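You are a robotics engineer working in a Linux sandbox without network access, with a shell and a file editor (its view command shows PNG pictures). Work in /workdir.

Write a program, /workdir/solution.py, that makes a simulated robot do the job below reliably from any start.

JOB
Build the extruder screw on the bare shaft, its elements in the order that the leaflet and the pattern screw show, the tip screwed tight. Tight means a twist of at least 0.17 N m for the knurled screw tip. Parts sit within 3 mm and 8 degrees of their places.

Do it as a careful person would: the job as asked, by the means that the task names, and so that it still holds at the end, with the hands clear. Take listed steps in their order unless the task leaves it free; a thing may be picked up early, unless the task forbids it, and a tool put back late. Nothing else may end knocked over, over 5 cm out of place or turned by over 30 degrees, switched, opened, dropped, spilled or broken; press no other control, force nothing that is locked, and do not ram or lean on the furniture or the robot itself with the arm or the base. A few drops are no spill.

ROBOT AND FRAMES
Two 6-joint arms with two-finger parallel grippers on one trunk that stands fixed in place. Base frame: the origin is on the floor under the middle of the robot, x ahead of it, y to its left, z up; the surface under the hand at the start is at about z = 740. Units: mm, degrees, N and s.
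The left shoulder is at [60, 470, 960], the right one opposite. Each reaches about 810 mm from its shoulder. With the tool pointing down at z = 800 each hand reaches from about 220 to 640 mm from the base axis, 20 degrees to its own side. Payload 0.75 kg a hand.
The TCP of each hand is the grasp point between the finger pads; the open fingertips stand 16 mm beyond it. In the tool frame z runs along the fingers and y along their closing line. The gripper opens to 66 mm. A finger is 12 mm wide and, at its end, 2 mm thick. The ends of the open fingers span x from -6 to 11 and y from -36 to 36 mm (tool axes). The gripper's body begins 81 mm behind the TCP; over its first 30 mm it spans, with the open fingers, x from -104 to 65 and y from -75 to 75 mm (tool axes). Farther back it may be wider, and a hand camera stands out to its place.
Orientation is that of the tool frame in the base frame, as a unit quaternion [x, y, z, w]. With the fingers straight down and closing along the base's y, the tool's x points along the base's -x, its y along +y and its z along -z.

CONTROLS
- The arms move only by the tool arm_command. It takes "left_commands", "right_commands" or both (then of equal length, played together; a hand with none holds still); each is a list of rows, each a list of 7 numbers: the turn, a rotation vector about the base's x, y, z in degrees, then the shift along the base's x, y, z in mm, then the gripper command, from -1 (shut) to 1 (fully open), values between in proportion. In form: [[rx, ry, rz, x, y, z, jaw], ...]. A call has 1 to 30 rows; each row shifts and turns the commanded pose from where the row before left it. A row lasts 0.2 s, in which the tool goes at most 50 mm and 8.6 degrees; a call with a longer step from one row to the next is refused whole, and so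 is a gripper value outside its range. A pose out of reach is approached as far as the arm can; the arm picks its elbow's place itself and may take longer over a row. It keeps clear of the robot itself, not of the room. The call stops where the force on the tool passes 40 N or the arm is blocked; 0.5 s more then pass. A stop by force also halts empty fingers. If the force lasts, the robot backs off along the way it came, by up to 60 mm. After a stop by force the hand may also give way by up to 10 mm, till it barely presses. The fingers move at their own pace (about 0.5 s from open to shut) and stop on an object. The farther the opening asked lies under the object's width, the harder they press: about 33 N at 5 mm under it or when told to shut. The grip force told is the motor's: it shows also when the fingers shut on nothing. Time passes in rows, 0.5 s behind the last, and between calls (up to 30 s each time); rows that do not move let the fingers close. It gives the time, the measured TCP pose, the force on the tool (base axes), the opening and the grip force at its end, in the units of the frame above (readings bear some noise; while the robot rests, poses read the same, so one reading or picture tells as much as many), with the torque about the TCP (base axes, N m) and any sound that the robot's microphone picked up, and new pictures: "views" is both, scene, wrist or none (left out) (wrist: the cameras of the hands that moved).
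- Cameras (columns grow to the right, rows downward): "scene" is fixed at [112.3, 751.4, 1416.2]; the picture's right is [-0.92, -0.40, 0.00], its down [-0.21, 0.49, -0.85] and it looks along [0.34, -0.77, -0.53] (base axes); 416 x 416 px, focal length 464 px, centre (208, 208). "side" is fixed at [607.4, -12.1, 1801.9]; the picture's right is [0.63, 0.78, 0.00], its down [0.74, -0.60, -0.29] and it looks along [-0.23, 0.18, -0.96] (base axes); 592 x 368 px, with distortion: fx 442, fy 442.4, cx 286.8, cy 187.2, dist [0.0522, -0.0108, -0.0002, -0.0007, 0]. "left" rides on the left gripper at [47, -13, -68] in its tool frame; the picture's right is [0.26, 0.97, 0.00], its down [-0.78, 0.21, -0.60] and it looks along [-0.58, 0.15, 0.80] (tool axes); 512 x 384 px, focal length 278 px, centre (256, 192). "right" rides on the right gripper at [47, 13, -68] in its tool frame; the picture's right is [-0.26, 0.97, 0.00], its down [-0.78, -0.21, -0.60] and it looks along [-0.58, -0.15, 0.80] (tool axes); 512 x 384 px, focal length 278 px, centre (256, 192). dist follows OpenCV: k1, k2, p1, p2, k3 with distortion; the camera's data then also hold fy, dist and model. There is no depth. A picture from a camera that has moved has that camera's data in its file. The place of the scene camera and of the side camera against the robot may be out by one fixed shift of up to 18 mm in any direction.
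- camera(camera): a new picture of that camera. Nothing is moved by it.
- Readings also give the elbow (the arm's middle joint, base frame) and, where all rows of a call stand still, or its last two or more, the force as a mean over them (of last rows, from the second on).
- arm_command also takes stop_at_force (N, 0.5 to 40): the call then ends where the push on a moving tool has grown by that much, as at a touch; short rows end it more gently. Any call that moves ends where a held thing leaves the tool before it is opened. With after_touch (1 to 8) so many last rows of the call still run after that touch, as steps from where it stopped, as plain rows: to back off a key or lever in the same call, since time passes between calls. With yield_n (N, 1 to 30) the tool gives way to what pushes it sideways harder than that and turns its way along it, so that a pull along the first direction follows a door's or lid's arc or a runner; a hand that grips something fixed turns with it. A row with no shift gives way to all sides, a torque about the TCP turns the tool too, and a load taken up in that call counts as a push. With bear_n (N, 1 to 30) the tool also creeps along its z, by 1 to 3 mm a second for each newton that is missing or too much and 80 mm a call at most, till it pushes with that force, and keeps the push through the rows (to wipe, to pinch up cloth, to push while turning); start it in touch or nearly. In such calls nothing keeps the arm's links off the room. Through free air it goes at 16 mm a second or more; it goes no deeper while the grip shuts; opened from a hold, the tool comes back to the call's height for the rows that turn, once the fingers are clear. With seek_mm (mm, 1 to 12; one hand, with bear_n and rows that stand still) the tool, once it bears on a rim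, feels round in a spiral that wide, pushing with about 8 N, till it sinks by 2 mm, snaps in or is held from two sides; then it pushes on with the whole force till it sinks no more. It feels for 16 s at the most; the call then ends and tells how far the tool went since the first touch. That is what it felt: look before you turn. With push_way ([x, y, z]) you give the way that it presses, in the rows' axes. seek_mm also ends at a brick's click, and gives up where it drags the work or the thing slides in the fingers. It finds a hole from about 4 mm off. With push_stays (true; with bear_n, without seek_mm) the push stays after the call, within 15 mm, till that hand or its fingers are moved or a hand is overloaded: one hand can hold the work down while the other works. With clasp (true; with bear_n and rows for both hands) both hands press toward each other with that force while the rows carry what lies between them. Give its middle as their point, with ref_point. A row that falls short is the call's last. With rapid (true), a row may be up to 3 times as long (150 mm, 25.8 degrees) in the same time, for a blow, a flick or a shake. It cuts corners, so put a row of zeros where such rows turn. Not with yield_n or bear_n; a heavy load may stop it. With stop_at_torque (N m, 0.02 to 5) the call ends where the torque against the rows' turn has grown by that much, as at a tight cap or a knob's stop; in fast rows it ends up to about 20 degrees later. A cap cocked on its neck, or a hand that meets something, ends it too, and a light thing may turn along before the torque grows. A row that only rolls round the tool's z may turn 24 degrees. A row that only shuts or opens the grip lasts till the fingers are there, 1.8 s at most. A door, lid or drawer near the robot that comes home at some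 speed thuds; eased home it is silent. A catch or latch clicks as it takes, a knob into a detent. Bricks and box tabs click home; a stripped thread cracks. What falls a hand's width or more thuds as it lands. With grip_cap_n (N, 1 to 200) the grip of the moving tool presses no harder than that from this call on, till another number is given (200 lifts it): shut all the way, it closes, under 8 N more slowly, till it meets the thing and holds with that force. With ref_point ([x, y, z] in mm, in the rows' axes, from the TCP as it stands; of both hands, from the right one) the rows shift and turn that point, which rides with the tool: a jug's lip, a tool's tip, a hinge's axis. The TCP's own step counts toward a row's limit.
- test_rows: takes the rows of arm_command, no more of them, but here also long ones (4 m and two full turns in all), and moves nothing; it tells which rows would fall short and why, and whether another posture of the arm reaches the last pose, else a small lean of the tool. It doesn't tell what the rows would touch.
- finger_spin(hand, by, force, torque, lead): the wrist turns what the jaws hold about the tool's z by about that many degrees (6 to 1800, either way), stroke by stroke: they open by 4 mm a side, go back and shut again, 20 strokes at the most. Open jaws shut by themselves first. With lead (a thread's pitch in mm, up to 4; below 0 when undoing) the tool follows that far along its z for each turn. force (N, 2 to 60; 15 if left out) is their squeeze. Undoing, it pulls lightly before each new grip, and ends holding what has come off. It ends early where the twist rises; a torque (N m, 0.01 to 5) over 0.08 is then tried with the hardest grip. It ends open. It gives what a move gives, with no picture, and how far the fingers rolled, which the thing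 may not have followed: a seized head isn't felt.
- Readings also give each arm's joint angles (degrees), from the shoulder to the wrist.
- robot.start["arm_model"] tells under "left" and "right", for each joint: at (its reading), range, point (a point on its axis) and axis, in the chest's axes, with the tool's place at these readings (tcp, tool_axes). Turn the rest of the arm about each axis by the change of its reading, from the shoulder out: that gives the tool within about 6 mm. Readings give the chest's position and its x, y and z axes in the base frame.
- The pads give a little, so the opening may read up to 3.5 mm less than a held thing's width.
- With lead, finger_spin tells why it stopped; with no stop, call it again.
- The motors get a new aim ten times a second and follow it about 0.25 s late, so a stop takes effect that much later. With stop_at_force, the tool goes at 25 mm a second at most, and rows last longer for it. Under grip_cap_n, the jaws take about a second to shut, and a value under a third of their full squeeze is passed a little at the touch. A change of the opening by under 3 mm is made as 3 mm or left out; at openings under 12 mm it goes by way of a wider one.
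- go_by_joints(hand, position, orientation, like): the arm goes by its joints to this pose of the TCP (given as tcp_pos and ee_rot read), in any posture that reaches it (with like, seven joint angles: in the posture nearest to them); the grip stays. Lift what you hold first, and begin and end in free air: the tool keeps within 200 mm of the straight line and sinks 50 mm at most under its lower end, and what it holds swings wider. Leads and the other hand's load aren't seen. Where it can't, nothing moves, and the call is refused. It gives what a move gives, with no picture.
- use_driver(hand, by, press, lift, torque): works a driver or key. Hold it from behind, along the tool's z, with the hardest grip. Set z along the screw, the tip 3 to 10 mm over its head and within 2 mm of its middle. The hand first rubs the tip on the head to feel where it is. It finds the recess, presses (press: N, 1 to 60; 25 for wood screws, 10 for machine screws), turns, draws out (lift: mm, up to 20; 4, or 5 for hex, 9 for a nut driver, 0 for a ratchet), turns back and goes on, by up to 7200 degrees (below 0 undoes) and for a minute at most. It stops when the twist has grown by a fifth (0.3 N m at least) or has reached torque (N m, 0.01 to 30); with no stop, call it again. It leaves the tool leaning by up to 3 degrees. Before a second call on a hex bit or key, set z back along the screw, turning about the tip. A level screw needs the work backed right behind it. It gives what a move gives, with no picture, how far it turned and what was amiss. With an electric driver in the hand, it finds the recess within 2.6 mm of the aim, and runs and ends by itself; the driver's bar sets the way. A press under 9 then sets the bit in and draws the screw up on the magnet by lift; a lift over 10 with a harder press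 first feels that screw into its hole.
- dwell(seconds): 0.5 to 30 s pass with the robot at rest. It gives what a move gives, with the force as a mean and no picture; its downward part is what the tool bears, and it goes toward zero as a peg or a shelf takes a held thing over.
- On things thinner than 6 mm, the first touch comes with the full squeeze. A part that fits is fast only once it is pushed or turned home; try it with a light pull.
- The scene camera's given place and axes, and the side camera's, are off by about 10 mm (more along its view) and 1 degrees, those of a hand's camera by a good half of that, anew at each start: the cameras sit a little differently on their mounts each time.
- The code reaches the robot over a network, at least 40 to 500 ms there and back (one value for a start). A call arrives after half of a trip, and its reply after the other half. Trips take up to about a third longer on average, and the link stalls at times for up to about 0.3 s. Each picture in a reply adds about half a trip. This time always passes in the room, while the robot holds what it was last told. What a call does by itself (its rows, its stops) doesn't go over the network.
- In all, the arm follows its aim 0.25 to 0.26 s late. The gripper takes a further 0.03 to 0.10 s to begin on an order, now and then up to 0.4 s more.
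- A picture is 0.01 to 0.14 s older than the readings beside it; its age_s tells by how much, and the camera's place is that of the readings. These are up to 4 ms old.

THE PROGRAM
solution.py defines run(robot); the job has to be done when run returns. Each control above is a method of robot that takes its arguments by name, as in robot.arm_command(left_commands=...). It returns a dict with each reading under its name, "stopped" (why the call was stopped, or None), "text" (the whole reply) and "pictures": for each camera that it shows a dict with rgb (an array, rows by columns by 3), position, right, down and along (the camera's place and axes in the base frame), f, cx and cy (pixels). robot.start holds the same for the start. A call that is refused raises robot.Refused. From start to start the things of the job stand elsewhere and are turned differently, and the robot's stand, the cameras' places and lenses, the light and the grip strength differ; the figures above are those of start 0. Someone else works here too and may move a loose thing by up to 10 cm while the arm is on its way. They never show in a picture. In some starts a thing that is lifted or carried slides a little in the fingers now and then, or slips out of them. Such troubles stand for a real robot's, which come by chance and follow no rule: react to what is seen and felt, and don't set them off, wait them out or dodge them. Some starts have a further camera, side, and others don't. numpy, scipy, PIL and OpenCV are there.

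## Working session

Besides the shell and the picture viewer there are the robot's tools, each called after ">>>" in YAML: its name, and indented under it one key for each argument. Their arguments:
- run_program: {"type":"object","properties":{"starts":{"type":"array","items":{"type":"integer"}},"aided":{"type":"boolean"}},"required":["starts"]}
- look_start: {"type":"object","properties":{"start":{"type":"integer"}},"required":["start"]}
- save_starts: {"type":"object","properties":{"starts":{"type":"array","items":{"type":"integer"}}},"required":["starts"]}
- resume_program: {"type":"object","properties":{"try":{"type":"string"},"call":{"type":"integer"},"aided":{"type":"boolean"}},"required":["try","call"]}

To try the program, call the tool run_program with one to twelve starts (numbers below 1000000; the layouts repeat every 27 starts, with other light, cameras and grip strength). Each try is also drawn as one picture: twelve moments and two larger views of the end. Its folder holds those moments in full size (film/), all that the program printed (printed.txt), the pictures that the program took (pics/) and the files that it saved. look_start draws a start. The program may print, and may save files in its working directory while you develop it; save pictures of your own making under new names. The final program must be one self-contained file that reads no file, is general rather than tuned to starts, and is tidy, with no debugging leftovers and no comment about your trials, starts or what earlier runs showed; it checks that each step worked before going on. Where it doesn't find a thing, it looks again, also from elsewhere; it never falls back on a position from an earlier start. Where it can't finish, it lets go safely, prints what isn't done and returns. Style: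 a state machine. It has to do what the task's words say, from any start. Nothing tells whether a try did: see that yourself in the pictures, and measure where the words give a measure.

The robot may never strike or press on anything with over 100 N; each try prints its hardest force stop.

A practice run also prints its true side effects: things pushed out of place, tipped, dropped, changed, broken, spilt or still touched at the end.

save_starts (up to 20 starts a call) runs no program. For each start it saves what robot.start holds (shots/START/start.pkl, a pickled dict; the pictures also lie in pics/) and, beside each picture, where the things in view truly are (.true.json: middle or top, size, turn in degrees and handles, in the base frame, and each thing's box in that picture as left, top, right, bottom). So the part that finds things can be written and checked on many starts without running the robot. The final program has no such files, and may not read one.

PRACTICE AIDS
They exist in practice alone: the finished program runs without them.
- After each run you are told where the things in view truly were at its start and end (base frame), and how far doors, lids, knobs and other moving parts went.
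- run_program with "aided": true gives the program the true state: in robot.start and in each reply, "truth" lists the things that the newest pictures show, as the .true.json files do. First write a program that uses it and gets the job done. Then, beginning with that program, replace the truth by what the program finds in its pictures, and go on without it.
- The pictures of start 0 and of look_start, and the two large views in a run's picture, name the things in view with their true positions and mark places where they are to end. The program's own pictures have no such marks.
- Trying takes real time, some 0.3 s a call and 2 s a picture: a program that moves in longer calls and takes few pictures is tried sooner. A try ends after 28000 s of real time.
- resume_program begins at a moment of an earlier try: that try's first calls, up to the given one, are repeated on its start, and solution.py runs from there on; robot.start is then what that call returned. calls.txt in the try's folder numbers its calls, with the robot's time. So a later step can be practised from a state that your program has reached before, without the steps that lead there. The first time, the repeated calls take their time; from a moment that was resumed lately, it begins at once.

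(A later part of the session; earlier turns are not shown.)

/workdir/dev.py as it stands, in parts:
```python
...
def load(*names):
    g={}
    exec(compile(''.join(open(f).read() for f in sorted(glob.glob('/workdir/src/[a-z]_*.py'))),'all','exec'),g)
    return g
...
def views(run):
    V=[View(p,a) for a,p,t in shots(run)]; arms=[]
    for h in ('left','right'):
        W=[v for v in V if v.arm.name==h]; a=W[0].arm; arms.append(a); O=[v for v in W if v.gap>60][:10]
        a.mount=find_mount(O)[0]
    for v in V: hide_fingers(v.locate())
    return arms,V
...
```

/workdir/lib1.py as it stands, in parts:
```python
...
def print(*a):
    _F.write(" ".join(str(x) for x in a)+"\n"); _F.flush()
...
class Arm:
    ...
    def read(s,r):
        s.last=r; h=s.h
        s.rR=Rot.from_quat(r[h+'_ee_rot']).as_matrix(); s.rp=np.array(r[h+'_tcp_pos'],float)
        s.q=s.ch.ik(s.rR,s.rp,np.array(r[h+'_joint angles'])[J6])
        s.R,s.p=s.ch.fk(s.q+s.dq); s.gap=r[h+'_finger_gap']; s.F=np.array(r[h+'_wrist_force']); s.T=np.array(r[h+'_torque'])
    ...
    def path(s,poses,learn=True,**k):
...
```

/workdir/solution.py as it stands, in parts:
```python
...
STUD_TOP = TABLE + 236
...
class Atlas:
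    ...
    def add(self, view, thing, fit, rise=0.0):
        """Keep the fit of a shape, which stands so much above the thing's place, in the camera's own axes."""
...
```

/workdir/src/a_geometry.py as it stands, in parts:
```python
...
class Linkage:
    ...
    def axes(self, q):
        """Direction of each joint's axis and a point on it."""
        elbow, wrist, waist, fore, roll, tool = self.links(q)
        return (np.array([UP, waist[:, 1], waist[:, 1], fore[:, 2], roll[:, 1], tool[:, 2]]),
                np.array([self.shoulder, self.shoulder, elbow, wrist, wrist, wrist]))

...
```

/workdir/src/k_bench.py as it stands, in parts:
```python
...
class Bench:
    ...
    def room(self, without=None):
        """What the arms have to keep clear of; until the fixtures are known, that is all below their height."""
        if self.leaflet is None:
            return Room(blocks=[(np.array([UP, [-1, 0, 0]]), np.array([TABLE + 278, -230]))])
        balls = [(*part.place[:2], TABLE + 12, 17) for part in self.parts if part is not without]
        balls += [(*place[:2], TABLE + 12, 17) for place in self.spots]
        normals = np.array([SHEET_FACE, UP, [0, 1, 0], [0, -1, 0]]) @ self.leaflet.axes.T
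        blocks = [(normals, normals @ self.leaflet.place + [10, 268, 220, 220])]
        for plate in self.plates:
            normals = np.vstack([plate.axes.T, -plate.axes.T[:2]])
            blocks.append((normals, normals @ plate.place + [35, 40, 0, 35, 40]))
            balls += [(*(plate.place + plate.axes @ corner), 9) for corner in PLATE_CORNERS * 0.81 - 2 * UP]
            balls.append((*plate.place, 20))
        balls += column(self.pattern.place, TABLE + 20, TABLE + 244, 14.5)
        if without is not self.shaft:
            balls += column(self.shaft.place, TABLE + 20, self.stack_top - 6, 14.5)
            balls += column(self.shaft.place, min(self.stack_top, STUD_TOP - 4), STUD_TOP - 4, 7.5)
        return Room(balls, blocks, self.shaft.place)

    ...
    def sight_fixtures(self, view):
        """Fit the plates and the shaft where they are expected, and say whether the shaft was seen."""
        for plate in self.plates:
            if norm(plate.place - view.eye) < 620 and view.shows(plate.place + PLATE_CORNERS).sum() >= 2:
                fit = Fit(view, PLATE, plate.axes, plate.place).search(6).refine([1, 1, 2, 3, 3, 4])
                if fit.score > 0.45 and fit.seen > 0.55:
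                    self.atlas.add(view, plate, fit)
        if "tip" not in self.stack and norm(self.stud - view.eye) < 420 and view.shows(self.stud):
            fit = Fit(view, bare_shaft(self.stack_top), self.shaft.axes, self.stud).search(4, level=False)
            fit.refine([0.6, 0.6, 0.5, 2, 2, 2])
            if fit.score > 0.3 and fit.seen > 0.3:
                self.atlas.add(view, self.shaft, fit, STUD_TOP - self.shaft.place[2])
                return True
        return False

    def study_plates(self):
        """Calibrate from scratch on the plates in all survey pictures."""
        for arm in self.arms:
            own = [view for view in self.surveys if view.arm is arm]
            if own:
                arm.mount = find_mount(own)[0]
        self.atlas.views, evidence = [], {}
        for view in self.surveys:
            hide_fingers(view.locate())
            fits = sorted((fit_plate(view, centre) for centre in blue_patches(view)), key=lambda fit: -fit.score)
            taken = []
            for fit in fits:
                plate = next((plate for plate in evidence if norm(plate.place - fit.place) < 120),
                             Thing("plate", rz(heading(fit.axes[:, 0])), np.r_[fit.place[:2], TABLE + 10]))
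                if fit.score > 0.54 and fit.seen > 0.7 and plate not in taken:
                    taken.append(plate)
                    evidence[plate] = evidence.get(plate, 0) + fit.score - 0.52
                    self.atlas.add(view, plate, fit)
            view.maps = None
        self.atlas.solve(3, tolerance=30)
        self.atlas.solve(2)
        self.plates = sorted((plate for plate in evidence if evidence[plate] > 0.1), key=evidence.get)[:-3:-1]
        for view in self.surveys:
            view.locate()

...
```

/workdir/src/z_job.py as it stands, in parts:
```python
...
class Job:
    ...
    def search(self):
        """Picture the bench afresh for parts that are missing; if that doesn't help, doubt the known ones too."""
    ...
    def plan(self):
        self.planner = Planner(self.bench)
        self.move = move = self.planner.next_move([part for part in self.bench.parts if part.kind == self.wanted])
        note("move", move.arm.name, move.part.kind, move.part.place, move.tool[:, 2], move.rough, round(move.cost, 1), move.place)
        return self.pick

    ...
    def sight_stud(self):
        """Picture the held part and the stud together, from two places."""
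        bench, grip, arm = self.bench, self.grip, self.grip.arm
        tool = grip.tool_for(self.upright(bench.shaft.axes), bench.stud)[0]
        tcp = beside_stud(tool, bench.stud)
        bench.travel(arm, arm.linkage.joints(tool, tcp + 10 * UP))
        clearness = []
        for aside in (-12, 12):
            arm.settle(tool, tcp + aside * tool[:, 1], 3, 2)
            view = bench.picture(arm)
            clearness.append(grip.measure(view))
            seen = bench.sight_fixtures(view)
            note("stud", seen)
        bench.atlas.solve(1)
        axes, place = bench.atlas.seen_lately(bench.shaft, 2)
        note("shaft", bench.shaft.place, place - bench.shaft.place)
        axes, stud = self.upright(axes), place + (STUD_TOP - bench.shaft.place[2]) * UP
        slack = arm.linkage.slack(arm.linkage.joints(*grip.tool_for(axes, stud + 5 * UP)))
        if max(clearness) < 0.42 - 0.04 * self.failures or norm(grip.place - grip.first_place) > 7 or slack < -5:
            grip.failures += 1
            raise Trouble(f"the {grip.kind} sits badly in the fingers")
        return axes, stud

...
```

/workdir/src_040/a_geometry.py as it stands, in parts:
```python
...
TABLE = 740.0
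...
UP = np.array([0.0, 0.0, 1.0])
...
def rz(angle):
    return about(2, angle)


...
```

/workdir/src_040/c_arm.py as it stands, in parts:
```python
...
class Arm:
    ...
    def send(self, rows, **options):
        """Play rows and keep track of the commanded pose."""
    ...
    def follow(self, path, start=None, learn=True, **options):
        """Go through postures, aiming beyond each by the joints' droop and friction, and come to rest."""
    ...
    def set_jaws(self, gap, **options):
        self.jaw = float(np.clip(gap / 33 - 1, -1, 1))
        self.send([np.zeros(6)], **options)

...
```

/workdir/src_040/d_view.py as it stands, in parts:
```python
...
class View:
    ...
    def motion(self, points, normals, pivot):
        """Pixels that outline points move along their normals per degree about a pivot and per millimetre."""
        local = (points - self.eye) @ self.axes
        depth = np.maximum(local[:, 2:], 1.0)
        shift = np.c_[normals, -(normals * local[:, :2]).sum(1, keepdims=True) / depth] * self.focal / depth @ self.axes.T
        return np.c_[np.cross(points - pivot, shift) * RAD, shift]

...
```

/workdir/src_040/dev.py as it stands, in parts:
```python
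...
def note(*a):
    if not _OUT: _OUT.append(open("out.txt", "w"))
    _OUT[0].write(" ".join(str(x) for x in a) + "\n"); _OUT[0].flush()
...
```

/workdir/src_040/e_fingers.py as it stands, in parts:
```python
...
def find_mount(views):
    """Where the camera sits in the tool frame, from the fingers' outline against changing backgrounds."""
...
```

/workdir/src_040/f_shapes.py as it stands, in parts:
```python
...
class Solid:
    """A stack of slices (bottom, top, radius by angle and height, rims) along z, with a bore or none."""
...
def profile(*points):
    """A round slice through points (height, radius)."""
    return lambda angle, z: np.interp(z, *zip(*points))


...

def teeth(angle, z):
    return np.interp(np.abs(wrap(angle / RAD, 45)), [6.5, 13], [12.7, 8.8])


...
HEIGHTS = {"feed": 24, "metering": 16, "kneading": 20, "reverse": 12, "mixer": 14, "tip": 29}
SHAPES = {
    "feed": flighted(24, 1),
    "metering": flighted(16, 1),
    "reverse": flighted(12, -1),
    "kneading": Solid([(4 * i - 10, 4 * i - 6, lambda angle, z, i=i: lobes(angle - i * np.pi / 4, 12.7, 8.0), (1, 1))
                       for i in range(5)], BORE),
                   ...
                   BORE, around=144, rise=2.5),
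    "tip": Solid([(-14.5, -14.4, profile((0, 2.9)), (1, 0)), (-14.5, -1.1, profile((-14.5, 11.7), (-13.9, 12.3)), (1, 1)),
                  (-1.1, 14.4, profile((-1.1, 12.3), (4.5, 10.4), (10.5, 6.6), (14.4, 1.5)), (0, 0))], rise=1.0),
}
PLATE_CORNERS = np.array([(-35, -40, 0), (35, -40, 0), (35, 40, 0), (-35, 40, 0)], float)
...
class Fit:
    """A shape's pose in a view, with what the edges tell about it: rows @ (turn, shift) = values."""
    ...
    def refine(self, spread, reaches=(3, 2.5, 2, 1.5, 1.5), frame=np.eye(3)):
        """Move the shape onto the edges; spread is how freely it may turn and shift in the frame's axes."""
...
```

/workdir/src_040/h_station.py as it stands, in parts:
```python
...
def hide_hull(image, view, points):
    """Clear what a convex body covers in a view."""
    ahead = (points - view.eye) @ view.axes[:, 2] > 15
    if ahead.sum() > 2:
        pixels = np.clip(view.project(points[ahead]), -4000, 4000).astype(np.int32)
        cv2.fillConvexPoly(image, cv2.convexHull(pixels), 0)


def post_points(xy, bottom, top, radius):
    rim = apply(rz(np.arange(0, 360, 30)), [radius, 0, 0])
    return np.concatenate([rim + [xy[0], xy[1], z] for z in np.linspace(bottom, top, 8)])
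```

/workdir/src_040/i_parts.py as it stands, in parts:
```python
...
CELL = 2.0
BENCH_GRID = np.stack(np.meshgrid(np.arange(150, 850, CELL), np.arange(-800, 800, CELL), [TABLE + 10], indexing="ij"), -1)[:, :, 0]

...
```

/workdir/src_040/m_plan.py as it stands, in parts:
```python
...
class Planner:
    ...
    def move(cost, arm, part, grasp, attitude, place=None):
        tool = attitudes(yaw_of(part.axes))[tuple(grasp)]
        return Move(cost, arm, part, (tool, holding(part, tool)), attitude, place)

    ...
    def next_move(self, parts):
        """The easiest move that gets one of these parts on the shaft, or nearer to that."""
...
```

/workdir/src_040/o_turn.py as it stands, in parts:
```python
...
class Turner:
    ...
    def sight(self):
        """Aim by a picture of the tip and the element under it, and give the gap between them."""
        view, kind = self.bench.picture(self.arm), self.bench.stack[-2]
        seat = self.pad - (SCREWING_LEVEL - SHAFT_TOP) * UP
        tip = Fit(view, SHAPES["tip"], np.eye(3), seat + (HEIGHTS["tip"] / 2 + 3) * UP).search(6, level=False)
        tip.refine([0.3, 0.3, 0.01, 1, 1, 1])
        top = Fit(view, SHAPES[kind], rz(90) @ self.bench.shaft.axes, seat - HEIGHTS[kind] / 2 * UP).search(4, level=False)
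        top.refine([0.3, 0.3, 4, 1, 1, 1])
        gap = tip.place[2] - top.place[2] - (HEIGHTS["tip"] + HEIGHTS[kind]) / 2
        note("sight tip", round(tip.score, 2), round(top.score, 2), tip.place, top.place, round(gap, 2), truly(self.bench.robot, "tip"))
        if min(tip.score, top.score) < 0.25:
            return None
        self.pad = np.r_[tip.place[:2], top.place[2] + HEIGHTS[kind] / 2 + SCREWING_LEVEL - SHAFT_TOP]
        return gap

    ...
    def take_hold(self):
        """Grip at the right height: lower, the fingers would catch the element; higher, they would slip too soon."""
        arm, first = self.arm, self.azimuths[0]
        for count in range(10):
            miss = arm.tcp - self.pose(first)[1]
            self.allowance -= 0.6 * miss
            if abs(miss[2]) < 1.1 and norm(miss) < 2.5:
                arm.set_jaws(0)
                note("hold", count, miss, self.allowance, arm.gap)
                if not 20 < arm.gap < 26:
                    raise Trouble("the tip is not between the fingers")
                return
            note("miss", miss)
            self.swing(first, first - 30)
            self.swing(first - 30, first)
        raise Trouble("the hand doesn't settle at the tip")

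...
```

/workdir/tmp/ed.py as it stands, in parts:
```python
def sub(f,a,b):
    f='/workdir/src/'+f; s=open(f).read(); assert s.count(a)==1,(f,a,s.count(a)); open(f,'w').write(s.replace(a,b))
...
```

```bash
cd /workdir; cat src/b_room.py src/c_arm.py src/e_fingers.py src/g_atlas.py
```

```text
# ---------------------------------------------------------------- what stands in the way

SLAB_FRONT, SLAB_TOP = 170.0, 834.0


def hand_boxes(side, gap):
    """Centres and half sizes of boxes round a hand, in its tool frame; the fingertips come last."""
    camera = sorted([-2 * side, -31 * side])
    boxes = [(-28, 22, -76, 76, -104, -77), (22, 66, *camera, -104, -64), (-120, -30, -26, 26, -144, -96),
             (-36, 36, -36, 36, -190, -100)]
    for x0, x1, thick, z0, z1 in ((-33, 25, 28, -77, -32), (-24, 21, 22, -32, -15), (-14, 15, 14, -15, 2),
                                  (-7, 8, 6, 2, 16)):
        boxes += [(x0, x1, gap / 2, gap / 2 + thick, z0, z1), (x0, x1, -gap / 2 - thick, -gap / 2, z0, z1)]
    spans = np.array(boxes, float).reshape(-1, 3, 2)
    return spans.mean(2), (spans[..., 1] - spans[..., 0]) / 2


def arm_balls(linkage, q):
    """Centres and radii of balls along the upper arm and the forearm."""
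    elbow, wrist = linkage.links(q)[:2]
    upper = [linkage.shoulder + (elbow - linkage.shoulder) * t for t in (0.4, 0.7, 1.0)]
    fore = [elbow + (wrist - elbow) * t for t in np.linspace(0.16, 1, 7)]
    return np.stack(upper + fore, -2), np.array([50.0] * 3 + [40.0] * 6 + [45.0])


def column(xy, bottom, top, radius):
    heights = np.linspace(bottom, top, int((top - bottom) / 10) + 2)
    return [(xy[0], xy[1], z, radius) for z in heights]


class Room:
    """Balls and convex blocks that an arm has to keep clear of, besides the bench and the base slab.

    Farther than SEARCH_RADIUS from the middle nothing has been looked at, so the hand stays high there.
    """

    CORNERS = np.array([(x, y, z) for x in (-1, 1) for y in (-1, 1) for z in (-1, 1)], float)

    def __init__(self, balls=(), blocks=(), middle=None):
        self.balls = np.array(balls, float).reshape(-1, 4)
        self.blocks, self.middle = list(blocks), middle

    def to_blocks(self, points):
        ahead, above = points[..., 0] - SLAB_FRONT, points[..., 2] - SLAB_TOP
        gaps = np.hypot(np.maximum(ahead, 0), np.maximum(above, 0)) + np.minimum(np.maximum(ahead, above), 0)
        for normals, offsets in self.blocks:
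            gaps = np.minimum(gaps, (points @ normals.T - offsets).max(-1))
        if self.middle is not None:
            inside = SEARCH_RADIUS + 60 - norm(points[..., :2] - self.middle[:2])
            gaps = np.minimum(gaps, np.maximum(inside, points[..., 2] - TABLE - 165))
        return gaps

    def clearance(self, linkage, side, q, gap, load=None, working=False, floor=TABLE):
        """Least distance to anything for each posture; working fingertips may come down to the bench."""
        q = np.reshape(q, (-1, 6))
        if len(q) > 400:
            return np.concatenate([self.clearance(linkage, side, q[i:i + 400], gap, load, working, floor)
                                   for i in range(0, len(q), 400)])
        tool, tcp = linkage.pose(q)
        centres, halves = hand_boxes(side, gap)
        if load is not None and not working:
            centres, halves = np.vstack([centres, load]), np.vstack([halves, [15, 13, 15]])
        corners = centres[:, None] + halves[:, None] * self.CORNERS
        rail = (corners[0, [0, 1, 4, 5]] + corners[0, [2, 3, 6, 7]]) / 2
        points = np.vstack([rail, corners.reshape(-1, 3)]) @ transposed(tool) + tcp[:, None]
        low = points[:, :-32] if working else points
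        least = np.minimum(low[..., 2].min(1) - floor, self.to_blocks(points).min(1))
        joints, radii = arm_balls(linkage, q)
        least = np.minimum(least, (np.minimum(self.to_blocks(joints), joints[..., 2] - floor) - radii).min(1))
        if len(self.balls):
            apart = norm(joints[:, :, None] - self.balls[:, :3]) - radii[:, None] - self.balls[:, 3]
            least = np.minimum(least, apart.min((1, 2)))
            local = (self.balls[:, :3] - tcp[:, None]) @ tool
            i, j = np.nonzero(norm(local - [0, 0, -90]) < 190 + self.balls[:, 3])
            out = np.abs(local[i, j, None] - centres) - halves
            gaps = norm(np.maximum(out, 0)) + np.minimum(out.max(-1), 0)
            np.minimum.at(least, i, gaps.min(1) - self.balls[j, 3])
        return np.minimum(least, 60)


# ---------------------------------------------------------------- one arm

def nominal_mount(side):
    right, down, along = [0.256 * side, 0.9667, 0], [-0.776, 0.2055 * side, -0.5965], [-0.5766, 0.1527 * side, 0.8027]
    return Rotation.from_matrix(np.array([right, down, along]).T).as_matrix(), np.array([47.2, -12.7 * side, -67.9])


class Lag:
    """How far each joint rests from its aim: it droops, and friction holds it back.

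    A Kalman filter learns both for the shoulder and the elbow, which bear the arm's weight.
    """

    NOISE = np.array([1, 0.1, 0.22, 1, 1, 1])
    DRIFT = np.array([0, 1, 1, 0, 0, 0])[:, None, None] * np.diag([1, 0.15])

    def __init__(self, linkage):
        self.linkage = linkage
        self.way = np.zeros(6)
        self.sizes = np.array([(0, 0.1), (0.75, 0.55), (0.55, 0.33), (0, 0.17), (0, 0.17), (0, 0.17)])
        self.doubt = 0.06 * self.DRIFT

    def terms(self, read):
        elbow, wrist, waist, _, _, tool = self.linkage.links(read)
        middle = 0.3 * elbow + 0.55 * wrist + 60 * tool[:, 2] - 0.85 * self.linkage.shoulder
        loads = np.array([1, max(middle @ waist[:, 0] / 235, 0.3), 1, 1, 1, 1])
        return loads[:, None] * np.c_[np.ones(6), -self.way]

    def aim(self, before, after):
        """Where to aim the joints so that they go from one posture to another."""
        self.way = np.sign(after - before) * (np.abs(after - before) > 0.04)
        self.doubt += self.DRIFT * (0.0005 + 0.0001 * np.abs(after - before).sum())
        return after - (self.terms(after) * self.sizes).sum(1)

    def learn(self, aim, read):
        terms = self.terms(read) * np.abs(self.way)[:, None]
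        spread = apply(self.doubt, terms)
        gain = spread / ((terms * spread).sum(1) + self.NOISE ** 2)[:, None]
        self.sizes += gain * np.clip(read - aim - (terms * self.sizes).sum(1), -0.7, 0.7)[:, None]
        self.sizes = np.clip(self.sizes, [-0.5, 0.05], [2, 1.2])
        self.doubt -= gain[:, :, None] * spread[:, None]


class Arm:
    """Moves one soft arm. Postures are true joint angles: the readings plus the offsets found so far.

    The errors are the joints' offsets, the shoulder's shift, and the camera's turn and shift on its mount.
    """

    SPEED = np.array([4.0, 4, 4.5, 7, 6, 8])
    DIVISIONS = np.repeat([100, 10], 3)  # The robot rounds its rows to these parts of a degree and of a mm.

    def __init__(self, robot, name):
        self.robot, self.name = robot, name
        self.side = 1 if name == "left" else -1
        self.nominal, self.linkage = (Linkage(robot.start["arm_model"][name], np.array(robot.start["chest position"]))
                                      for _ in range(2))
        self.errors = np.zeros(15)
        self.mount = nominal_mount(self.side)
        self.lag = Lag(self.nominal)
        self.jaw = 1.0
        self.load = None
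        self.take_readings(robot.start)
        self.command = self.read_pose

    def take_readings(self, reply):
        name = self.name
        self.reply = reply
        self.read_pose = (Rotation.from_quat(reply[name + "_ee_rot"]).as_matrix(),
                          np.array(reply[name + "_tcp_pos"], float))
        self.read = self.nominal.joints(*self.read_pose)
        self.gap = reply[name + "_finger_gap"]
        self.twist = reply[name + "_torque"][2]

    def true_of(self, read):
        return read + self.errors[:6]

    def read_of(self, q):
        return q - self.errors[:6]

    def correct(self, step):
        self.errors = self.errors + step
        self.linkage.shoulder = self.nominal.shoulder + self.errors[6:9]

    @property
    def q(self):
        return self.true_of(self.read)

    @property
    def pose(self):
        return self.linkage.pose(self.q)

    @property
    def tcp(self):
        return self.pose[1]

    @property
    def lens(self):
        """The camera's axes and place in the tool frame."""
        return turn(self.errors[-6:-3]) @ self.mount[0], self.mount[1] + self.errors[-3:]

    def camera(self, q):
        (tool, tcp), (axes, eye) = self.linkage.pose(q), self.lens
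        return tool @ axes, tcp + tool @ eye

    def clearance(self, room, q, gap=None, working=False):
        return room.clearance(self.linkage, self.side, q, self.gap if gap is None else gap, self.load, working)

    def leeway(self, room, q, gap, working=False):
        """The clearance, or nil for postures that the robot would take for touching its own base."""
        if not len(q):
            return np.zeros(0)
        own = Room().clearance(self.nominal, self.side, self.read_of(q), gap, floor=0)
        return self.clearance(room, q, gap, working) * (own > 6)

    def send(self, rows, **options):
        """Play rows and keep track of the commanded pose."""
        for first in range(0, len(rows), 30):
            part = [[float(v) for v in row] + [self.jaw] for row in rows[first:first + 30]]
            reply = self.robot.arm_command(**{self.name + "_commands": part}, views="none", **options)
            self.take_readings(reply)
            if reply["stopped"] or "short by" in reply["text"]:
                self.command = self.read_pose
                raise Trouble(f"{self.name} arm: {reply['stopped'] or 'a pose is out of reach'}")
            for row in part:
                self.command = turn(row[:3]) @ self.command[0], self.command[1] + row[3:6]

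    def follow(self, path, start=None, learn=True, **options):
        """Go through postures, aiming beyond each by the joints' droop and friction, and come to rest."""
        reads = self.read_of(np.vstack([self.q if start is None else start, path]))
        tool, tcp = self.command
        rows = []
        for before, after in zip(reads, reads[1:]):
            next_tool, next_tcp = self.nominal.pose(self.lag.aim(before, after))
            step = np.r_[turn_of(next_tool @ tool.T), next_tcp - tcp]
            count = int(max(norm(step[:3]) / 8.5, norm(step[3:]) / 49)) + 1
            row = np.round(step / count * self.DIVISIONS) / self.DIVISIONS
            rows += [row] * count
            tool, tcp = turn(count * row[:3]) @ tool, tcp + count * row[3:]
        self.send(rows + [np.zeros(6)] * int(min(1.5 * np.abs(after - before).max(), 5)), **options)
        if learn:
            self.lag.learn(self.nominal.joints(*self.command), self.read)

    def sweep(self, goals):
        """Go from posture to posture along straight lines of the joints, easing in and out."""
        path, q = [], self.q
        for goal in goals:
            count = int(1.3 * np.abs((goal - q) / self.SPEED).max()) + 2
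            share = np.linspace(0, 1, count + 1)[1:, None]
            path += list(q + (goal - q) * (share + 3 * share ** 2 - 2 * share ** 3) / 2)
            q = goal
        self.follow(path)

    def line(self, tool, tcp, step=20.0):
        """Postures along the straight way of the tool to a pose."""
        now, here = self.pose
        spin = turn_of(tool @ now.T)
        count = int(max(norm(tcp - here) / step, norm(spin) / 5)) + 1
        share = np.linspace(0, 1, count + 1)[1:, None]
        return self.linkage.joints(turn(spin * share) @ now, here + (tcp - here) * share)

    def glide(self, tool, tcp, step=20.0, learn=True):
        self.follow(self.line(tool, tcp, step), learn=learn)

    def nudge(self, tcp):
        """Correct the place with the three big joints; the elbow moves in jerks, so it rests if little is asked of it."""
        spins, pivots = self.linkage.axes(self.q)
        moves = np.cross(spins, self.tcp - pivots) * RAD
        change = np.linalg.lstsq(moves[:3].T, tcp - self.tcp, rcond=None)[0]
        if abs(change[2]) < 0.25:
            change = np.linalg.lstsq(moves[:2].T, tcp - self.tcp, rcond=None)[0]
        self.follow([self.q + np.pad(change, (0, 6 - len(change)))])

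    def settle(self, tool, tcp, within, tries=4, step=20.0):
        """Glide to a pose and correct until the readings are close to it."""
        self.glide(tool, tcp, step)
        for _ in range(tries - 1):
            if norm(turn_of(self.pose[0] @ tool.T)) > 1.5:
                self.glide(tool, tcp, step)
            elif norm(self.tcp - tcp) > within:
                self.nudge(tcp)

    def travel(self, room, goal):
        self.sweep(find_way(self, room, self.q, goal))

    def set_jaws(self, gap, **options):
        self.jaw = float(np.clip(gap / 33 - 1, -1, 1))
        self.send([np.zeros(6)], **options)

    def synchronise(self):
        """Give the robot an absolute pose, so that the commanded one is known."""
        tool, tcp = self.nominal.pose(self.lag.aim(self.read, self.read))
        reply = self.robot.go_by_joints(hand=self.name, position=tcp.tolist(),
                                        orientation=Rotation.from_matrix(tool).as_quat().tolist(),
                                        like=self.reply[self.name + "_joint angles"])
        self.command = tool, tcp
        self.take_readings(reply)


def find_way(arm, room, start, goal, margin=24.0):
    """Postures that lead to the goal clear of the room, from a lazily checked road map."""
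    linkage = arm.linkage
    ends = np.array([start, goal])
    end_tcps, end_gaps = linkage.pose(ends)[1], arm.clearance(room, ends)

    def free(a, b):
        q = np.linspace(a, b, int(np.abs((b - a) / [1, 1, 1, 3, 2, 4]).max()) + 2)
        away = norm(linkage.pose(q)[1][:, None] - end_tcps)
        needed = np.minimum((end_gaps - 3 + 0.15 * away).min(1), margin)
        return (arm.clearance(room, q) >= needed).all()

    if free(start, goal):
        return [goal]
    chance = np.random.default_rng(0)
    for count in (60, 200, 500):
        share = np.clip(chance.uniform(-0.4, 1.4, (count, 1)) + chance.normal(0, 0.15, (count, 6)), 0, 1)
        nodes = start + (goal - start) * share
        nodes += chance.uniform(0, 1, (count, 1)) * chance.normal([0, -22, 0, 0, 8, 0], [9, 12, 16, 12, 18, 25], (count, 6))
        nodes = nodes[linkage.slack(nodes) > 0]
        nodes = np.vstack([ends, nodes[arm.clearance(room, nodes) > margin]])
        costs = norm((nodes[:, None] - nodes) / Arm.SPEED) + 3
        queue, parent = [(costs[0, 1], 0.0, 0, 0)], {}
        while queue:
            _, spent, node, before = heapq.heappop(queue)
            if node in parent or (node and not free(nodes[before], nodes[node])):
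                continue
            parent[node] = before
            if node == 1:
                way = [1]
                while parent[way[-1]]:
                    way.append(parent[way[-1]])
                return list(nodes[way[::-1]])
            for other in {1, *np.argsort(costs[node])[:30].tolist()} - parent.keys():
                cost = spent + costs[node, other]
                heapq.heappush(queue, (cost + costs[other, 1], cost, other, node))
    raise Trouble(f"{arm.name} arm: no clear way")


# ---------------------------------------------------------------- the fingers in the picture

# Corners of a finger's outline as the hand camera sees it: tool frame, with y counted from the pad.
FINGER_EDGES = np.array([[(8.22, 2.03, 15.6), (16.2, 19.03, -23.49)],
                         [(6.02, 0.06, 16.08), (-0.38, -0.04, 15.85)],
                         [(-2.09, 0.1, 14.41), (-17.52, 4.4, -28.46)]])
FINGER_OUTLINE = np.array([(-24.5, 6.3, -47.8), (-1.6, -0.1, 15.9), (7.9, 0, 16.3), (8.0, 1.6, 16.4),
                           (18.5, 23.8, -34.4), (23, 90, -34.4)])


def finger_edges(gap):
    return np.concatenate([(FINGER_EDGES + [0, gap / 2, 0]) * [1, side, 1] for side in (1, -1)])


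def find_mount(views):
    """Where the camera sits in the tool frame, from the fingers' outline against changing backgrounds."""
    view = View(dict(views[0].picture, rgb=np.percentile([v.rgb for v in views], 85, axis=0).astype(np.uint8)))
    grey = cv2.GaussianBlur(view.rgb.mean(2).astype(np.float32), (0, 0), 0.6)
    limit = (np.percentile(grey, 15) + np.percentile(grey, 70)) / 2
    _, regions = cv2.connectedComponents((grey > limit).astype(np.uint8))
    outside = (regions == np.bincount(regions[regions > 0]).argmax()).astype(np.uint8)
    distance = cv2.distanceTransform(outside, cv2.DIST_L2, 5) - cv2.distanceTransform(1 - outside, cv2.DIST_L2, 5)
    distance = cv2.GaussianBlur(distance, (0, 0), 1.0)
    view.slope_x, view.slope_y = (cv2.Scharr(grey, -1, *way)[..., None] / 32 / limit for way in ((1, 0), (0, 1)))
    edges = finger_edges(np.mean([v.gap for v in views]))
    axes, eye = nominal_mount(views[0].arm.side)
    change, spread = np.zeros(6), np.array([0.6] * 3 + [6.0] * 3)
    for step in range(16):
        view.axes, view.eye = turn(change[:3]) @ axes, eye + change[3:]
        points, normals = view.line_outline(edges[:, 0], edges[:, 1], 0.8)
        pixels = view.project(points)
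        if step < 10:
            ahead, behind = view.sample(distance, pixels + normals), view.sample(distance, pixels - normals)
            offset, weight = -(ahead + behind) / 2 * np.sign(ahead - behind), view.sample(view.open, pixels)
            weight = weight / (1 + (offset * step / 30) ** 2)
        else:
            offset, weight = view.match(pixels, normals, 2)
            weight = weight / (1 + (offset / 0.6) ** 2)
        motion = -view.motion(points, normals, view.eye)
        change += np.linalg.solve(motion.T * weight @ motion + np.diag(spread ** -2.0),
                                  motion.T @ (weight * offset) - change / spread ** 2)
    return (view.axes, view.eye), (weight > 0.4).mean()


def hide_fingers(view):
    """Mark what the fingers cover in a view."""
    axes, eye = view.arm.mount
    cover = np.zeros((view.height, view.width), np.uint8)
    for side in (1, -1):
        local = ((FINGER_OUTLINE + [0, view.gap / 2, 0]) * [1, side, 1] - eye) @ axes
        pixels = local[:, :2] / local[:, 2:] * view.focal + view.centre
        pixels = np.vstack([pixels, [(pixels[-1, 0], 3000), (pixels[0, 0], 3000)]])
        cv2.fillPoly(cover, [np.rint(pixels).astype(np.int32)], 1)
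    cover = cv2.dilate(cover, np.ones((5, 5), np.uint8))
    view.open[2:-2, 2:-2] = 1 - cover[2:-2, 2:-2]
    view.maps = None


# ---------------------------------------------------------------- calibration on what is seen

class Thing:
    """Something that rests on the bench; calibration may shift it and turn it about the vertical."""

    def __init__(self, kind, axes, place):
        self.kind, self.axes, self.place = kind, axes, np.array(place, float)


class Atlas:
    """Fits the arms' joint errors, the cameras' mounts and the things' places to all sightings at once."""

    ERROR_SPREAD = np.array([1.2, 0.6, 0.6, 4, 2, 4, 6, 4, 2, 0.2, 0.2, 0.1, 0.5, 0.5, 0.4])
    SHAKE = np.array([0.05, 0.05, 0.05, 0.1, 0.1, 0.1, 0, 0, 0, 0.05, 0.05, 0.05, 0.3, 0.3, 0.3])

    def __init__(self, arms):
        self.arms = arms
        self.views = []

    def add(self, view, thing, fit, rise=0.0):
        """Keep the fit of a shape, which stands so much above the thing's place, in the camera's own axes."""
        back = view.axes.T
        place = back @ (fit.place - view.eye)
        rows = fit.rows @ np.kron(np.eye(2), view.axes)
        along, far = unit(place), norm(place)
        doubt = np.kron(np.diag([0.7 ** 2, (0.25 * far / view.focal) ** 2]), np.eye(3))
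        doubt[3:, 3:] += np.outer(along, along) * (0.012 * far) ** 2
        whiten = np.linalg.inv(np.linalg.cholesky(np.eye(6) + rows @ doubt @ rows.T))
        if not self.views or self.views[-1][1] is not view.read:
            self.views.append((view.arm, view.read, []))
        self.views[-1][2].append((thing, rise, back @ fit.axes, place, whiten @ rows, whiten @ fit.values))

    def equations(self, arm, read, sightings):
        """Per sighting: its rows for the thing's pose, for the arm's joints and mount, and what it misses by."""
        q = arm.true_of(read)
        tool = arm.linkage.pose(q)[0]
        axes, eye = arm.camera(q)
        spins, pivots = arm.linkage.axes(q)
        spins = np.vstack([spins, np.zeros((3, 3)), tool.T, np.zeros((3, 3))])
        pivots = np.vstack([pivots, [eye] * 9])
        slides = np.vstack([np.zeros((6, 3)), np.eye(3), np.zeros((3, 3)), tool.T])
        found = []
        for thing, rise, seen_axes, seen_place, rows, values in sightings:
            place = thing.place + rise * UP
            miss = values - rows @ np.r_[turn_of(axes.T @ thing.axes @ seen_axes.T), (place - eye) @ axes - seen_place]
            rows = rows @ np.kron(np.eye(2), axes.T)
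            motion = np.c_[spins, np.cross(spins, place - pivots) * RAD + slides].T
            found.append((rows, -rows @ motion, miss))
        return [np.array(part) for part in zip(*found)]

    def seen_lately(self, thing, count):
        """The thing's pose as the last views put it; that cancels what errors the arm has left just there."""
        information, pull = np.diag(np.array([1.0, 1.0, 1.0, 0.8]) ** -2), np.zeros(4)
        for arm, read, sightings in self.views[-count:]:
            sightings = [s for s in sightings if s[0] is thing]
            if sightings:
                rows, effects, misses = self.equations(arm, read, sightings)
                rows, shakes = rows.reshape(-1, 6)[:, 2:], np.vstack(effects) * self.SHAKE / 2
                weighted = np.linalg.solve(np.eye(len(rows)) + shakes @ shakes.T, rows).T
                information += weighted @ rows
                pull += weighted @ misses.ravel()
        change = np.linalg.solve(information, pull)
        return rz(change[0]) @ thing.axes, thing.place + change[1:]

    def solve(self, rounds=2, tolerance=3.0):
        things = list({id(s[0]): s[0] for view in self.views for s in view[2]}.values())
        columns = {arm: slice(15 * i, 15 * i + 15) for i, arm in enumerate(self.arms)}
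        columns.update({thing: slice(30 + 3 * i, 33 + 3 * i) for i, thing in enumerate(things)})
        size = 30 + 3 * len(things)
        stiffness = np.r_[np.tile(self.ERROR_SPREAD, 2), [20.0, 100, 100] * len(things)] ** -2
        for _ in range(rounds):
            information = np.diag(stiffness)
            pull = -stiffness * np.r_[self.arms[0].errors, self.arms[1].errors, np.zeros(3 * len(things))]
            for arm, read, sightings in self.views:
                rows, effects, misses = self.equations(arm, read, sightings)
                blocks = np.zeros((len(rows), 6, size))
                blocks[..., columns[arm]] = effects
                for block, own, sighting in zip(blocks, rows, sightings):
                    block[:, columns[sighting[0]]] = own[:, 2:5]
                shakes = effects * self.SHAKE
                alone = np.linalg.solve(np.eye(6) + shakes @ transposed(shakes), misses[..., None])[..., 0]
                misfit = np.sqrt((alone * misses).sum(1))
                trust = np.repeat((1 + (misfit / tolerance) ** 2) ** -0.5, 6)[:, None]
                blocks, shakes = blocks.reshape(-1, size) * trust, np.vstack(shakes) * trust
                weighted = np.linalg.solve(np.eye(len(shakes)) + shakes @ shakes.T, blocks).T
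                information += weighted @ blocks
                pull += weighted @ (misses.ravel() * trust[:, 0])
            step = np.linalg.solve(information, pull)
            for arm in self.arms:
                arm.correct(step[columns[arm]])
            for thing in things:
                yaw, x, y = step[columns[thing]]
                thing.axes, thing.place = rz(yaw) @ thing.axes, thing.place + [x, y, 0]
```

```bash
cd /workdir; for d in runs/03[4-9]_*; do t=$(grep TROUBLE $d/out.txt 2>/dev/null | sed 's/TROUBLE //' | tr '\n' ';'); [ -n "$t" ] && echo "$(basename $d): $t"; done | cut -c1-400; python -c "import pyflakes" ; grep -n "options" src/c_arm.py
```

```text
034_start10: the reverse doesn't go on the shaft's flats;
034_start7: the feed doesn't go on the shaft's flats;the metering doesn't go on the shaft's flats;the metering doesn't go on the shaft's flats;right arm: stopped in row 4 (right hand): the held thing left the tool; the commanded pose is now the measured one;the mixer is no longer where it was;the mixer doesn't go on the shaft's flats;the mixer doesn't go on the shaft's flats;the hand doesn't settl
036_start14: the feed is no longer where it was;
036_start15: right arm: stopped in row 7 (right hand): the held thing left the tool; the commanded pose is now the measured one;no way to bring the tip to the shaft;no way to bring the tip to the shaft;no way to bring the tip to the shaft;no way to bring the tip to the shaft;no way to bring the tip to the shaft;no way to bring the tip to the shaft;no way to bring the tip to the shaft;no way to bri
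036_start2: the feed is no longer where it was;no way to bring the feed to the shaft;no way to bring the feed to the shaft;no way to bring the feed to the shaft;no way to bring the feed to the shaft;no way to bring the feed to the shaft;no way to bring the feed to the shaft;no way to bring the feed to the shaft;no way to bring the feed to the shaft;no way to bring the feed to the shaft;no way to b
036_start23: the tip is no longer where it was;
036_start4: no way to bring the tip to the shaft;no way to bring the tip to the shaft;no way to bring the tip to the shaft;no way to bring the tip to the shaft;no way to bring the tip to the shaft;no way to bring the tip to the shaft;no way to bring the tip to the shaft;no way to bring the tip to the shaft;no way to bring the tip to the shaft;no way to bring the tip to the shaft;no way to bring th
036_start8: the feed is no longer where it was;right arm: stopped in row 6 (right hand): the held thing left the tool; the commanded pose is now the measured one;
037_start15: left arm: stopped in row 6 (left hand): the held thing left the tool; the commanded pose is now the measured one;
037_start2: the tip is not on the stack;the tip's thread doesn't take;the tip's thread doesn't take;
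037_start4: left arm: stopped in row 5 (left hand): the held thing left the tool; the commanded pose is now the measured one;
037_start8: right arm: stopped in row 5 (right hand): the held thing left the tool; the commanded pose is now the measured one;the tip is no longer where it was;the tip's thread doesn't take;the tip's thread doesn't take;the tip is not on the stack;
038_start13: the mixer is no longer where it was;
038_start17: the bare shaft and the pattern screw can't be made out;the bare shaft and the pattern screw can't be made out;
038_start3: the metering sits badly in the fingers;
038_start6: the metering is no longer where it was;
039_start19: left arm: stopped in row 5 (left hand): the held thing left the tool; the commanded pose is now the measured one;right arm: stopped in row 7 (right hand): the held thing left the tool; the commanded pose is now the measured one;
039_start20: left arm: stopped in row 3 (left hand): the force on the tool passed its limit at 40 N (the readings are from after the stop); the commanded pose is now the measured one;left arm: stopped in row 3 (left hand): the force on the tool passed its limit at 49 N (the readings are from after the stop); the commanded pose is now the measured one;left arm: stopped in row 3 (left hand): the for
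039_start22: the reverse is no longer where it was;
039_start24: left arm: stopped in row 5 (left hand): the held thing left the tool; the commanded pose is now the measured one;the metering is no longer where it was;
039_start8: right arm: stopped in row 6 (right hand): the held thing left the tool; the commanded pose is now the measured one;the kneading is no longer where it was;
118:    def send(self, rows, **options):
122:            reply = self.robot.arm_command(**{self.name + "_commands": part}, views="none", **options)
130:    def follow(self, path, start=None, learn=True, **options):
142:        self.send(rows + [np.zeros(6)] * int(min(1.5 * np.abs(after - before).max(), 5)), **options)
188:    def set_jaws(self, gap, **options):
190:        self.send([np.zeros(6)], **options)Traceback (most recent call last):
  File "<string>", line 1, in <module>
    import pyflakes
ModuleNotFoundError: No module named 'pyflakes'
```

```bash
cd /workdir; cat > tmp/k.py <<'E'
from dev import *
import os
for d in sorted(glob.glob('runs/03[4-9]_*')):
    if not os.path.exists(d+'/out.txt'): continue
    L=open(d+'/out.txt').read().split('\n')
    if not any('left the tool' in l for l in L): continue
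    st,log=pickle.load(open(d+'/log.pkl','rb'))
    for i,(n,k,r) in enumerate(log):
        if r.get('stopped') and 'left the tool' in r['stopped']:
            h='left' if 'left_commands' in k else 'right'
            p=[x for _,_,x in log[:i] if h+'_tcp_pos' in x][-1]
            print(d[5:],i,len(k[h+'_commands']),p[h+'_tcp_pos'],r[h+'_tcp_pos'],r['stopped'][:20],r[h+'_finger_gap'])
    for i,l in enumerate(L):
        if 'left the tool' in l: print('   ',[x[:60] for x in L[:i] if x.startswith(('move',))][-1], [x[:14] for x in L[:i] if x.startswith('STATE')][-1], [x[:90] for x in L[i:] if x.startswith('inspect')][:2])
    del log
E
./py tmp/k.py
```

```text
034_start7 473 8 [493.2, -0.0, 979.6] [492.2, 6.9, 985.4] stopped in row 4 (ri 1.5
    move right reverse [581.21 -84.33 746.  ] -35 180 3.6 None STATE thread 4 ["inspect [ 465.7  -105.11  747.  ] ('tip', True) 0.1 ('feed', False) 0.09 [473.25 -74.02 75", "inspect [ 386. -146.  750.] ('mixer', False) 0.47 ('metering', True) 0.37 [ 384.5  -150.09"]
036_start15 235 7 [360.4, -369.6, 760.8] [362.0, -369.5, 801.9] stopped in row 7 (ri 0.0
    move right kneading [ 354.56 -365.34  750.  ] -25 350 1.8 No STATE pick 224 ["inspect [ 356.57 -363.94  750.  ] ('kneading', True) 0.45 ('kneading', False) 0.18 [ 387.4", "inspect [ 420. -340.  750.] ('kneading', False) 0.6 ('metering', False) 0.41 [ 421.78 -341"]
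036_start8 355 6 [499.0, -114.2, 762.5] [499.7, -113.0, 801.5] stopped in row 6 (ri 0.0
    move right feed [ 500.11 -110.74  752.  ] 15 320 1.5 None STATE pick 344 ["inspect [ 498.83 -110.74  750.  ] ('tip', True) 0.23 ('metering', True) 0.21 [489.24 -96.6", "inspect [324. -10. 750.] ('metering', True) 0.26 ('tip', True) 0.21 [327.7  -30.09 752.33]"]
037_start15 463 8 [313.8, -28.6, 763.9] [306.1, -29.0, 803.9] stopped in row 6 (le 0.0
    move left metering [322.19 -12.63 748.  ] [-0.37 -0.21 -0.91 STATE pick 448 ['inspect [314.62 -15.52 750.  ] metering False 0.69 0.24 [321.33 -18.97 748.53]']
037_start4 424 8 [261.7, 181.7, 761.2] [269.0, 177.1, 796.4] stopped in row 5 (le 0.0
    move left metering [256.7  185.29 748.  ] [ 0.42  0.07 -0.91 STATE pick 411 ['inspect [265.   181.19 750.  ] metering False 0.78 0.27 [260.57 183.11 748.32]', 'inspect [320.  70. 750.] tip True 0.38 0.16 [324.53  66.63 751.77]']
037_start8 301 18 [401.8, -7.7, 810.8] [365.8, -1.7, 896.7] stopped in row 5 (ri 0.0
    move right reverse [415.2  -11.91 746.  ] [-0.07 -0.42 -0.91 STATE thread 3 ['inspect [367.89  -1.21 750.  ] tip True 0.19 0.05 [368.97 -35.89 752.02]', 'inspect [368.97 -35.89 752.02] reverse True 0.46 0.29 [362.51 -46.6  751.85]']
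039_start19 322 8 [514.5, 169.2, 764.6] [509.5, 179.4, 797.8] stopped in row 5 (le 0.0
039_start19 586 9 [401.0, -242.8, 754.2] [414.1, -241.1, 801.7] stopped in row 7 (ri 0.0
    move left reverse [509.49 163.8  746.  ] [-0.5  -0.29 -0.82] STATE pick 310 ['inspect [505.9  173.72 750.  ] reverse 0 0.66 0.39 [504.45 170.55 745.12]', 'inspect [ 391.75 -243.58  750.  ] tip 0 0.41 0.09 [ 391.14 -236.79  755.08]']
    move right tip [ 393.24 -246.75  752.3 ] [-0.57  0.   -0.82] STATE pick 570 ['inspect [ 391.75 -243.58  750.  ] tip 0 0.41 0.09 [ 391.14 -236.79  755.08]', 'inspect [ 391.14 -236.79  755.08] tip 0 0.47 0.18 [ 390.95 -236.57  755.88]']
039_start24 239 8 [319.4, 80.9, 760.9] [324.5, 84.6, 794.7] stopped in row 5 (le 0.0
    move left metering [313.48  75.58 748.  ] [-0.32 -0.27 -0.91 STATE pick 222 ['inspect [318.97  78.92 750.  ] metering 0 0.76 0.26 [315.15  78.01 748.21]', 'inspect [487.46 133.7  748.  ] metering 0 0.06 0.0 [470.81 135.99 748.12]']
039_start8 234 8 [266.2, -19.1, 760.5] [266.1, -18.1, 808.4] stopped in row 6 (ri 0.0
    move right kneading [261.66 -16.09 750.  ] [-0. -0. -1.] Fal STATE pick 221 ['inspect [261.31 -17.47 750.  ] tip 90 0.16 0.01 [225.63 -29.47 752.63]', 'inspect [224. -20. 750.] kneading 90 0.31 0.15 [220.93 -19.82 751.73]']
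```

```bash
cd /workdir/tmp; cat > e.py <<'E'
from ed import *
sub('c_arm.py','''        self.twist = reply[name + "_torque"][2]
''','')
sub('c_arm.py','def send(self, rows, **options):','def send(self, rows):')
sub('c_arm.py','views="none", **options)','views="none")')
sub('c_arm.py','def follow(self, path, start=None, learn=True, **options):','def follow(self, path, start=None, learn=True):')
sub('c_arm.py',', 5)), **options)',', 5)))')
sub('c_arm.py','def set_jaws(self, gap, **options):','def set_jaws(self, gap):')
sub('c_arm.py','self.send([np.zeros(6)], **options)','self.send([np.zeros(6)])')
sub('e_fingers.py','    return (view.axes, view.eye), (weight > 0.4).mean()','    return view.axes, view.eye')
sub('k_bench.py','find_mount(own)[0]','find_mount(own)')
sub('k_bench.py','''Fit the plates and the shaft where they are expected, and say whether the shaft was seen.''','''Fit the plates and the shaft where they are expected.''')
sub('k_bench.py','''                self.atlas.add(view, self.shaft, fit, STUD_TOP - self.shaft.place[2])
                return True
        return False
''','''                self.atlas.add(view, self.shaft, fit, STUD_TOP - self.shaft.place[2])
''')
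sub('z_job.py','''            seen = bench.sight_fixtures(view)
            note("stud", seen)
''','''            bench.sight_fixtures(view)
''')
sub('o_turn.py','for count in range(10):','for _ in range(10):')
sub('o_turn.py','note("hold", count, miss','note("hold", miss')
E
python e.py; cd ..; sed -i 's/find_mount(O)\[0\]/find_mount(O)/' dev.py; cat > tmp/lint.py <<'E'
import ast,re,collections,sys
src=open('/workdir/solution.py').read(); T=ast.parse(src)
words=collections.Counter(re.findall(r'[A-Za-z_]\w*',src))
for n in ast.walk(T):
    if isinstance(n,(ast.FunctionDef,ast.ClassDef)) and words[n.name]<2 and not n.name.startswith('__'): print('unused def',n.name)
    if isinstance(n,ast.FunctionDef):
        st={x.id for x in ast.walk(n) if isinstance(x,ast.Name) and isinstance(x.ctx,ast.Store)}|{a.arg for a in n.args.args}
        ld={x.id for x in ast.walk(n) if isinstance(x,ast.Name) and isinstance(x.ctx,ast.Load)}
        for v in st-ld-{'_','self'}: print('unused var',n.name,v)
for n in T.body:
    if isinstance(n,ast.Assign):
        for x in ast.walk(n.targets[0]):
            if isinstance(x,ast.Name) and words[x.id]<2: print('unused const',x.id)
st={x.attr for x in ast.walk(T) if isinstance(x,ast.Attribute) and isinstance(x.ctx,ast.Store)}; ld={x.attr for x in ast.walk(T) if isinstance(x,ast.Attribute) and isinstance(x.ctx,ast.Load)}
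print('unread attrs',st-ld)
import builtins
defined={x.id for x in ast.walk(T) if isinstance(x,ast.Name) and isinstance(x.ctx,ast.Store)}|{n.name for n in ast.walk(T) if isinstance(n,(ast.FunctionDef,ast.ClassDef,ast.ExceptHandler))}|{a.arg for a in ast.walk(T) if isinstance(a,ast.arg)}|{(a.asname or a.name) for a in ast.walk(T) if isinstance(a,ast.alias)}|set(dir(builtins))
print('undefined',{x.id for x in ast.walk(T) if isinstance(x,ast.Name)}-defined)
for i,l in enumerate(src.split('\n')):
    if len(l)>120: print(i+1,len(l),l.strip()[:70])
print(len(src.split('\n')),'lines')
E
./build.sh; python tmp/lint.py
```

```text
unused var teeth z
unused var plan move
unread attrs set()
undefined set()
400 122 """Correct the place with the three big joints; the elbow moves in jer
452 124 nodes += chance.uniform(0, 1, (count, 1)) * chance.normal([0, -22, 0, 
572 122 shift = np.c_[normals, -(normals * local[:, :2]).sum(1, keepdims=True)
762 122 "tip": Solid([(-14.5, -14.4, profile((0, 2.9)), (1, 0)), (-14.5, -1.1,
1001 131 BENCH_GRID = np.stack(np.meshgrid(np.arange(150, 850, CELL), np.arange
1258 121 hide_hull(mask, view, np.vstack([PLATE_CORNERS, PLATE_CORNERS - 9 * UP
1820 123 top = Fit(view, SHAPES[kind], rz(90) @ self.bench.shaft.axes, seat - H
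2144 lines
```

```bash
cd /workdir/tmp; cat > e.py <<'E'
from ed import *
sub('c_arm.py','Correct the place with the three big joints; the elbow moves in jerks, so it rests if little is asked of it.','Correct the place with the three big joints; the elbow moves in jerks, so it is spared small steps.')
sub('c_arm.py','''        nodes = start + (goal - start) * share
        nodes += chance.uniform(0, 1, (count, 1)) * chance.normal([0, -22, 0, 0, 8, 0], [9, 12, 16, 12, 18, 25], (count, 6))
''','''        detours = chance.normal([0, -22, 0, 0, 8, 0], [9, 12, 16, 12, 18, 25], (count, 6))
        nodes = start + (goal - start) * share + detours * chance.uniform(0, 1, (count, 1))
''')
sub('d_view.py','''        shift = np.c_[normals, -(normals * local[:, :2]).sum(1, keepdims=True) / depth] * self.focal / depth @ self.axes.T
''','''        nearing = -(normals * local[:, :2]).sum(1, keepdims=True) / depth
        shift = np.c_[normals, nearing] * self.focal / depth @ self.axes.T
''')
sub('f_shapes.py','''    "tip": Solid([(-14.5, -14.4, profile((0, 2.9)), (1, 0)), (-14.5, -1.1, profile((-14.5, 11.7), (-13.9, 12.3)), (1, 1)),
''','''    "tip": Solid([(-14.5, -14.4, profile((0, 2.9)), (1, 0)),
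                  (-14.5, -1.1, profile((-14.5, 11.7), (-13.9, 12.3)), (1, 1)),
''')
sub('f_shapes.py','def teeth(angle, z):','def teeth(angle, _):')
sub('i_parts.py','''BENCH_GRID = np.stack(np.meshgrid(np.arange(150, 850, CELL), np.arange(-800, 800, CELL), [TABLE + 10], indexing="ij"), -1)[:, :, 0]''','''BENCH_GRID = np.moveaxis(np.mgrid[150:850:CELL, -800:800:CELL, TABLE + 10:TABLE + 11], 0, -1)[:, :, 0]''')
sub('k_bench.py','''        for plate in self.plates:
            hide_hull(mask, view, post_points(plate.place, TABLE + 10, TABLE + 256, 17))
            hide_hull(mask, view, np.vstack([PLATE_CORNERS, PLATE_CORNERS - 9 * UP]) * 1.12 @ plate.axes.T + plate.place)
''','''        slab = np.vstack([PLATE_CORNERS, PLATE_CORNERS - 9 * UP]) * 1.12
        for plate in self.plates:
            hide_hull(mask, view, post_points(plate.place, TABLE + 10, TABLE + 256, 17))
            hide_hull(mask, view, slab @ plate.axes.T + plate.place)
''')
sub('o_turn.py','''        top = Fit(view, SHAPES[kind], rz(90) @ self.bench.shaft.axes, seat - HEIGHTS[kind] / 2 * UP).search(4, level=False)
        top.refine([0.3, 0.3, 4, 1, 1, 1])''','''        top = Fit(view, SHAPES[kind], rz(90) @ self.bench.shaft.axes, seat - HEIGHTS[kind] / 2 * UP)
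        top.search(4, level=False).refine([0.3, 0.3, 4, 1, 1, 1])''')
sub('z_job.py','''        self.move = move = self.planner.next_move([part for part in self.bench.parts if part.kind == self.wanted])
        note("move", move.arm.name, move.part.kind, move.part.place, move.tool[:, 2], move.rough, round(move.cost, 1), move.place)''','''        self.move = self.planner.next_move([part for part in self.bench.parts if part.kind == self.wanted])
        note("move", *[(m.arm.name, m.part.kind, m.part.place, m.tool[:, 2], m.rough, round(m.cost, 1), m.place) for m in [self.move]][0])''')
E
python e.py; cd ..; ./build.sh; python tmp/lint.py; cat > tmp/k.py <<'E'
from dev import *
G=np.stack(np.meshgrid(np.arange(150, 850, CELL), np.arange(-800, 800, CELL), [TABLE + 10], indexing="ij"), -1)[:, :, 0]
print(G.shape,BENCH_GRID.shape,abs(G-BENCH_GRID).max())
E
./py tmp/k.py; ./build.sh tmp/job.py
```

```text
unread attrs set()
undefined set()
2147 lines
(350, 800, 3) (350, 800, 3) 0.0
```

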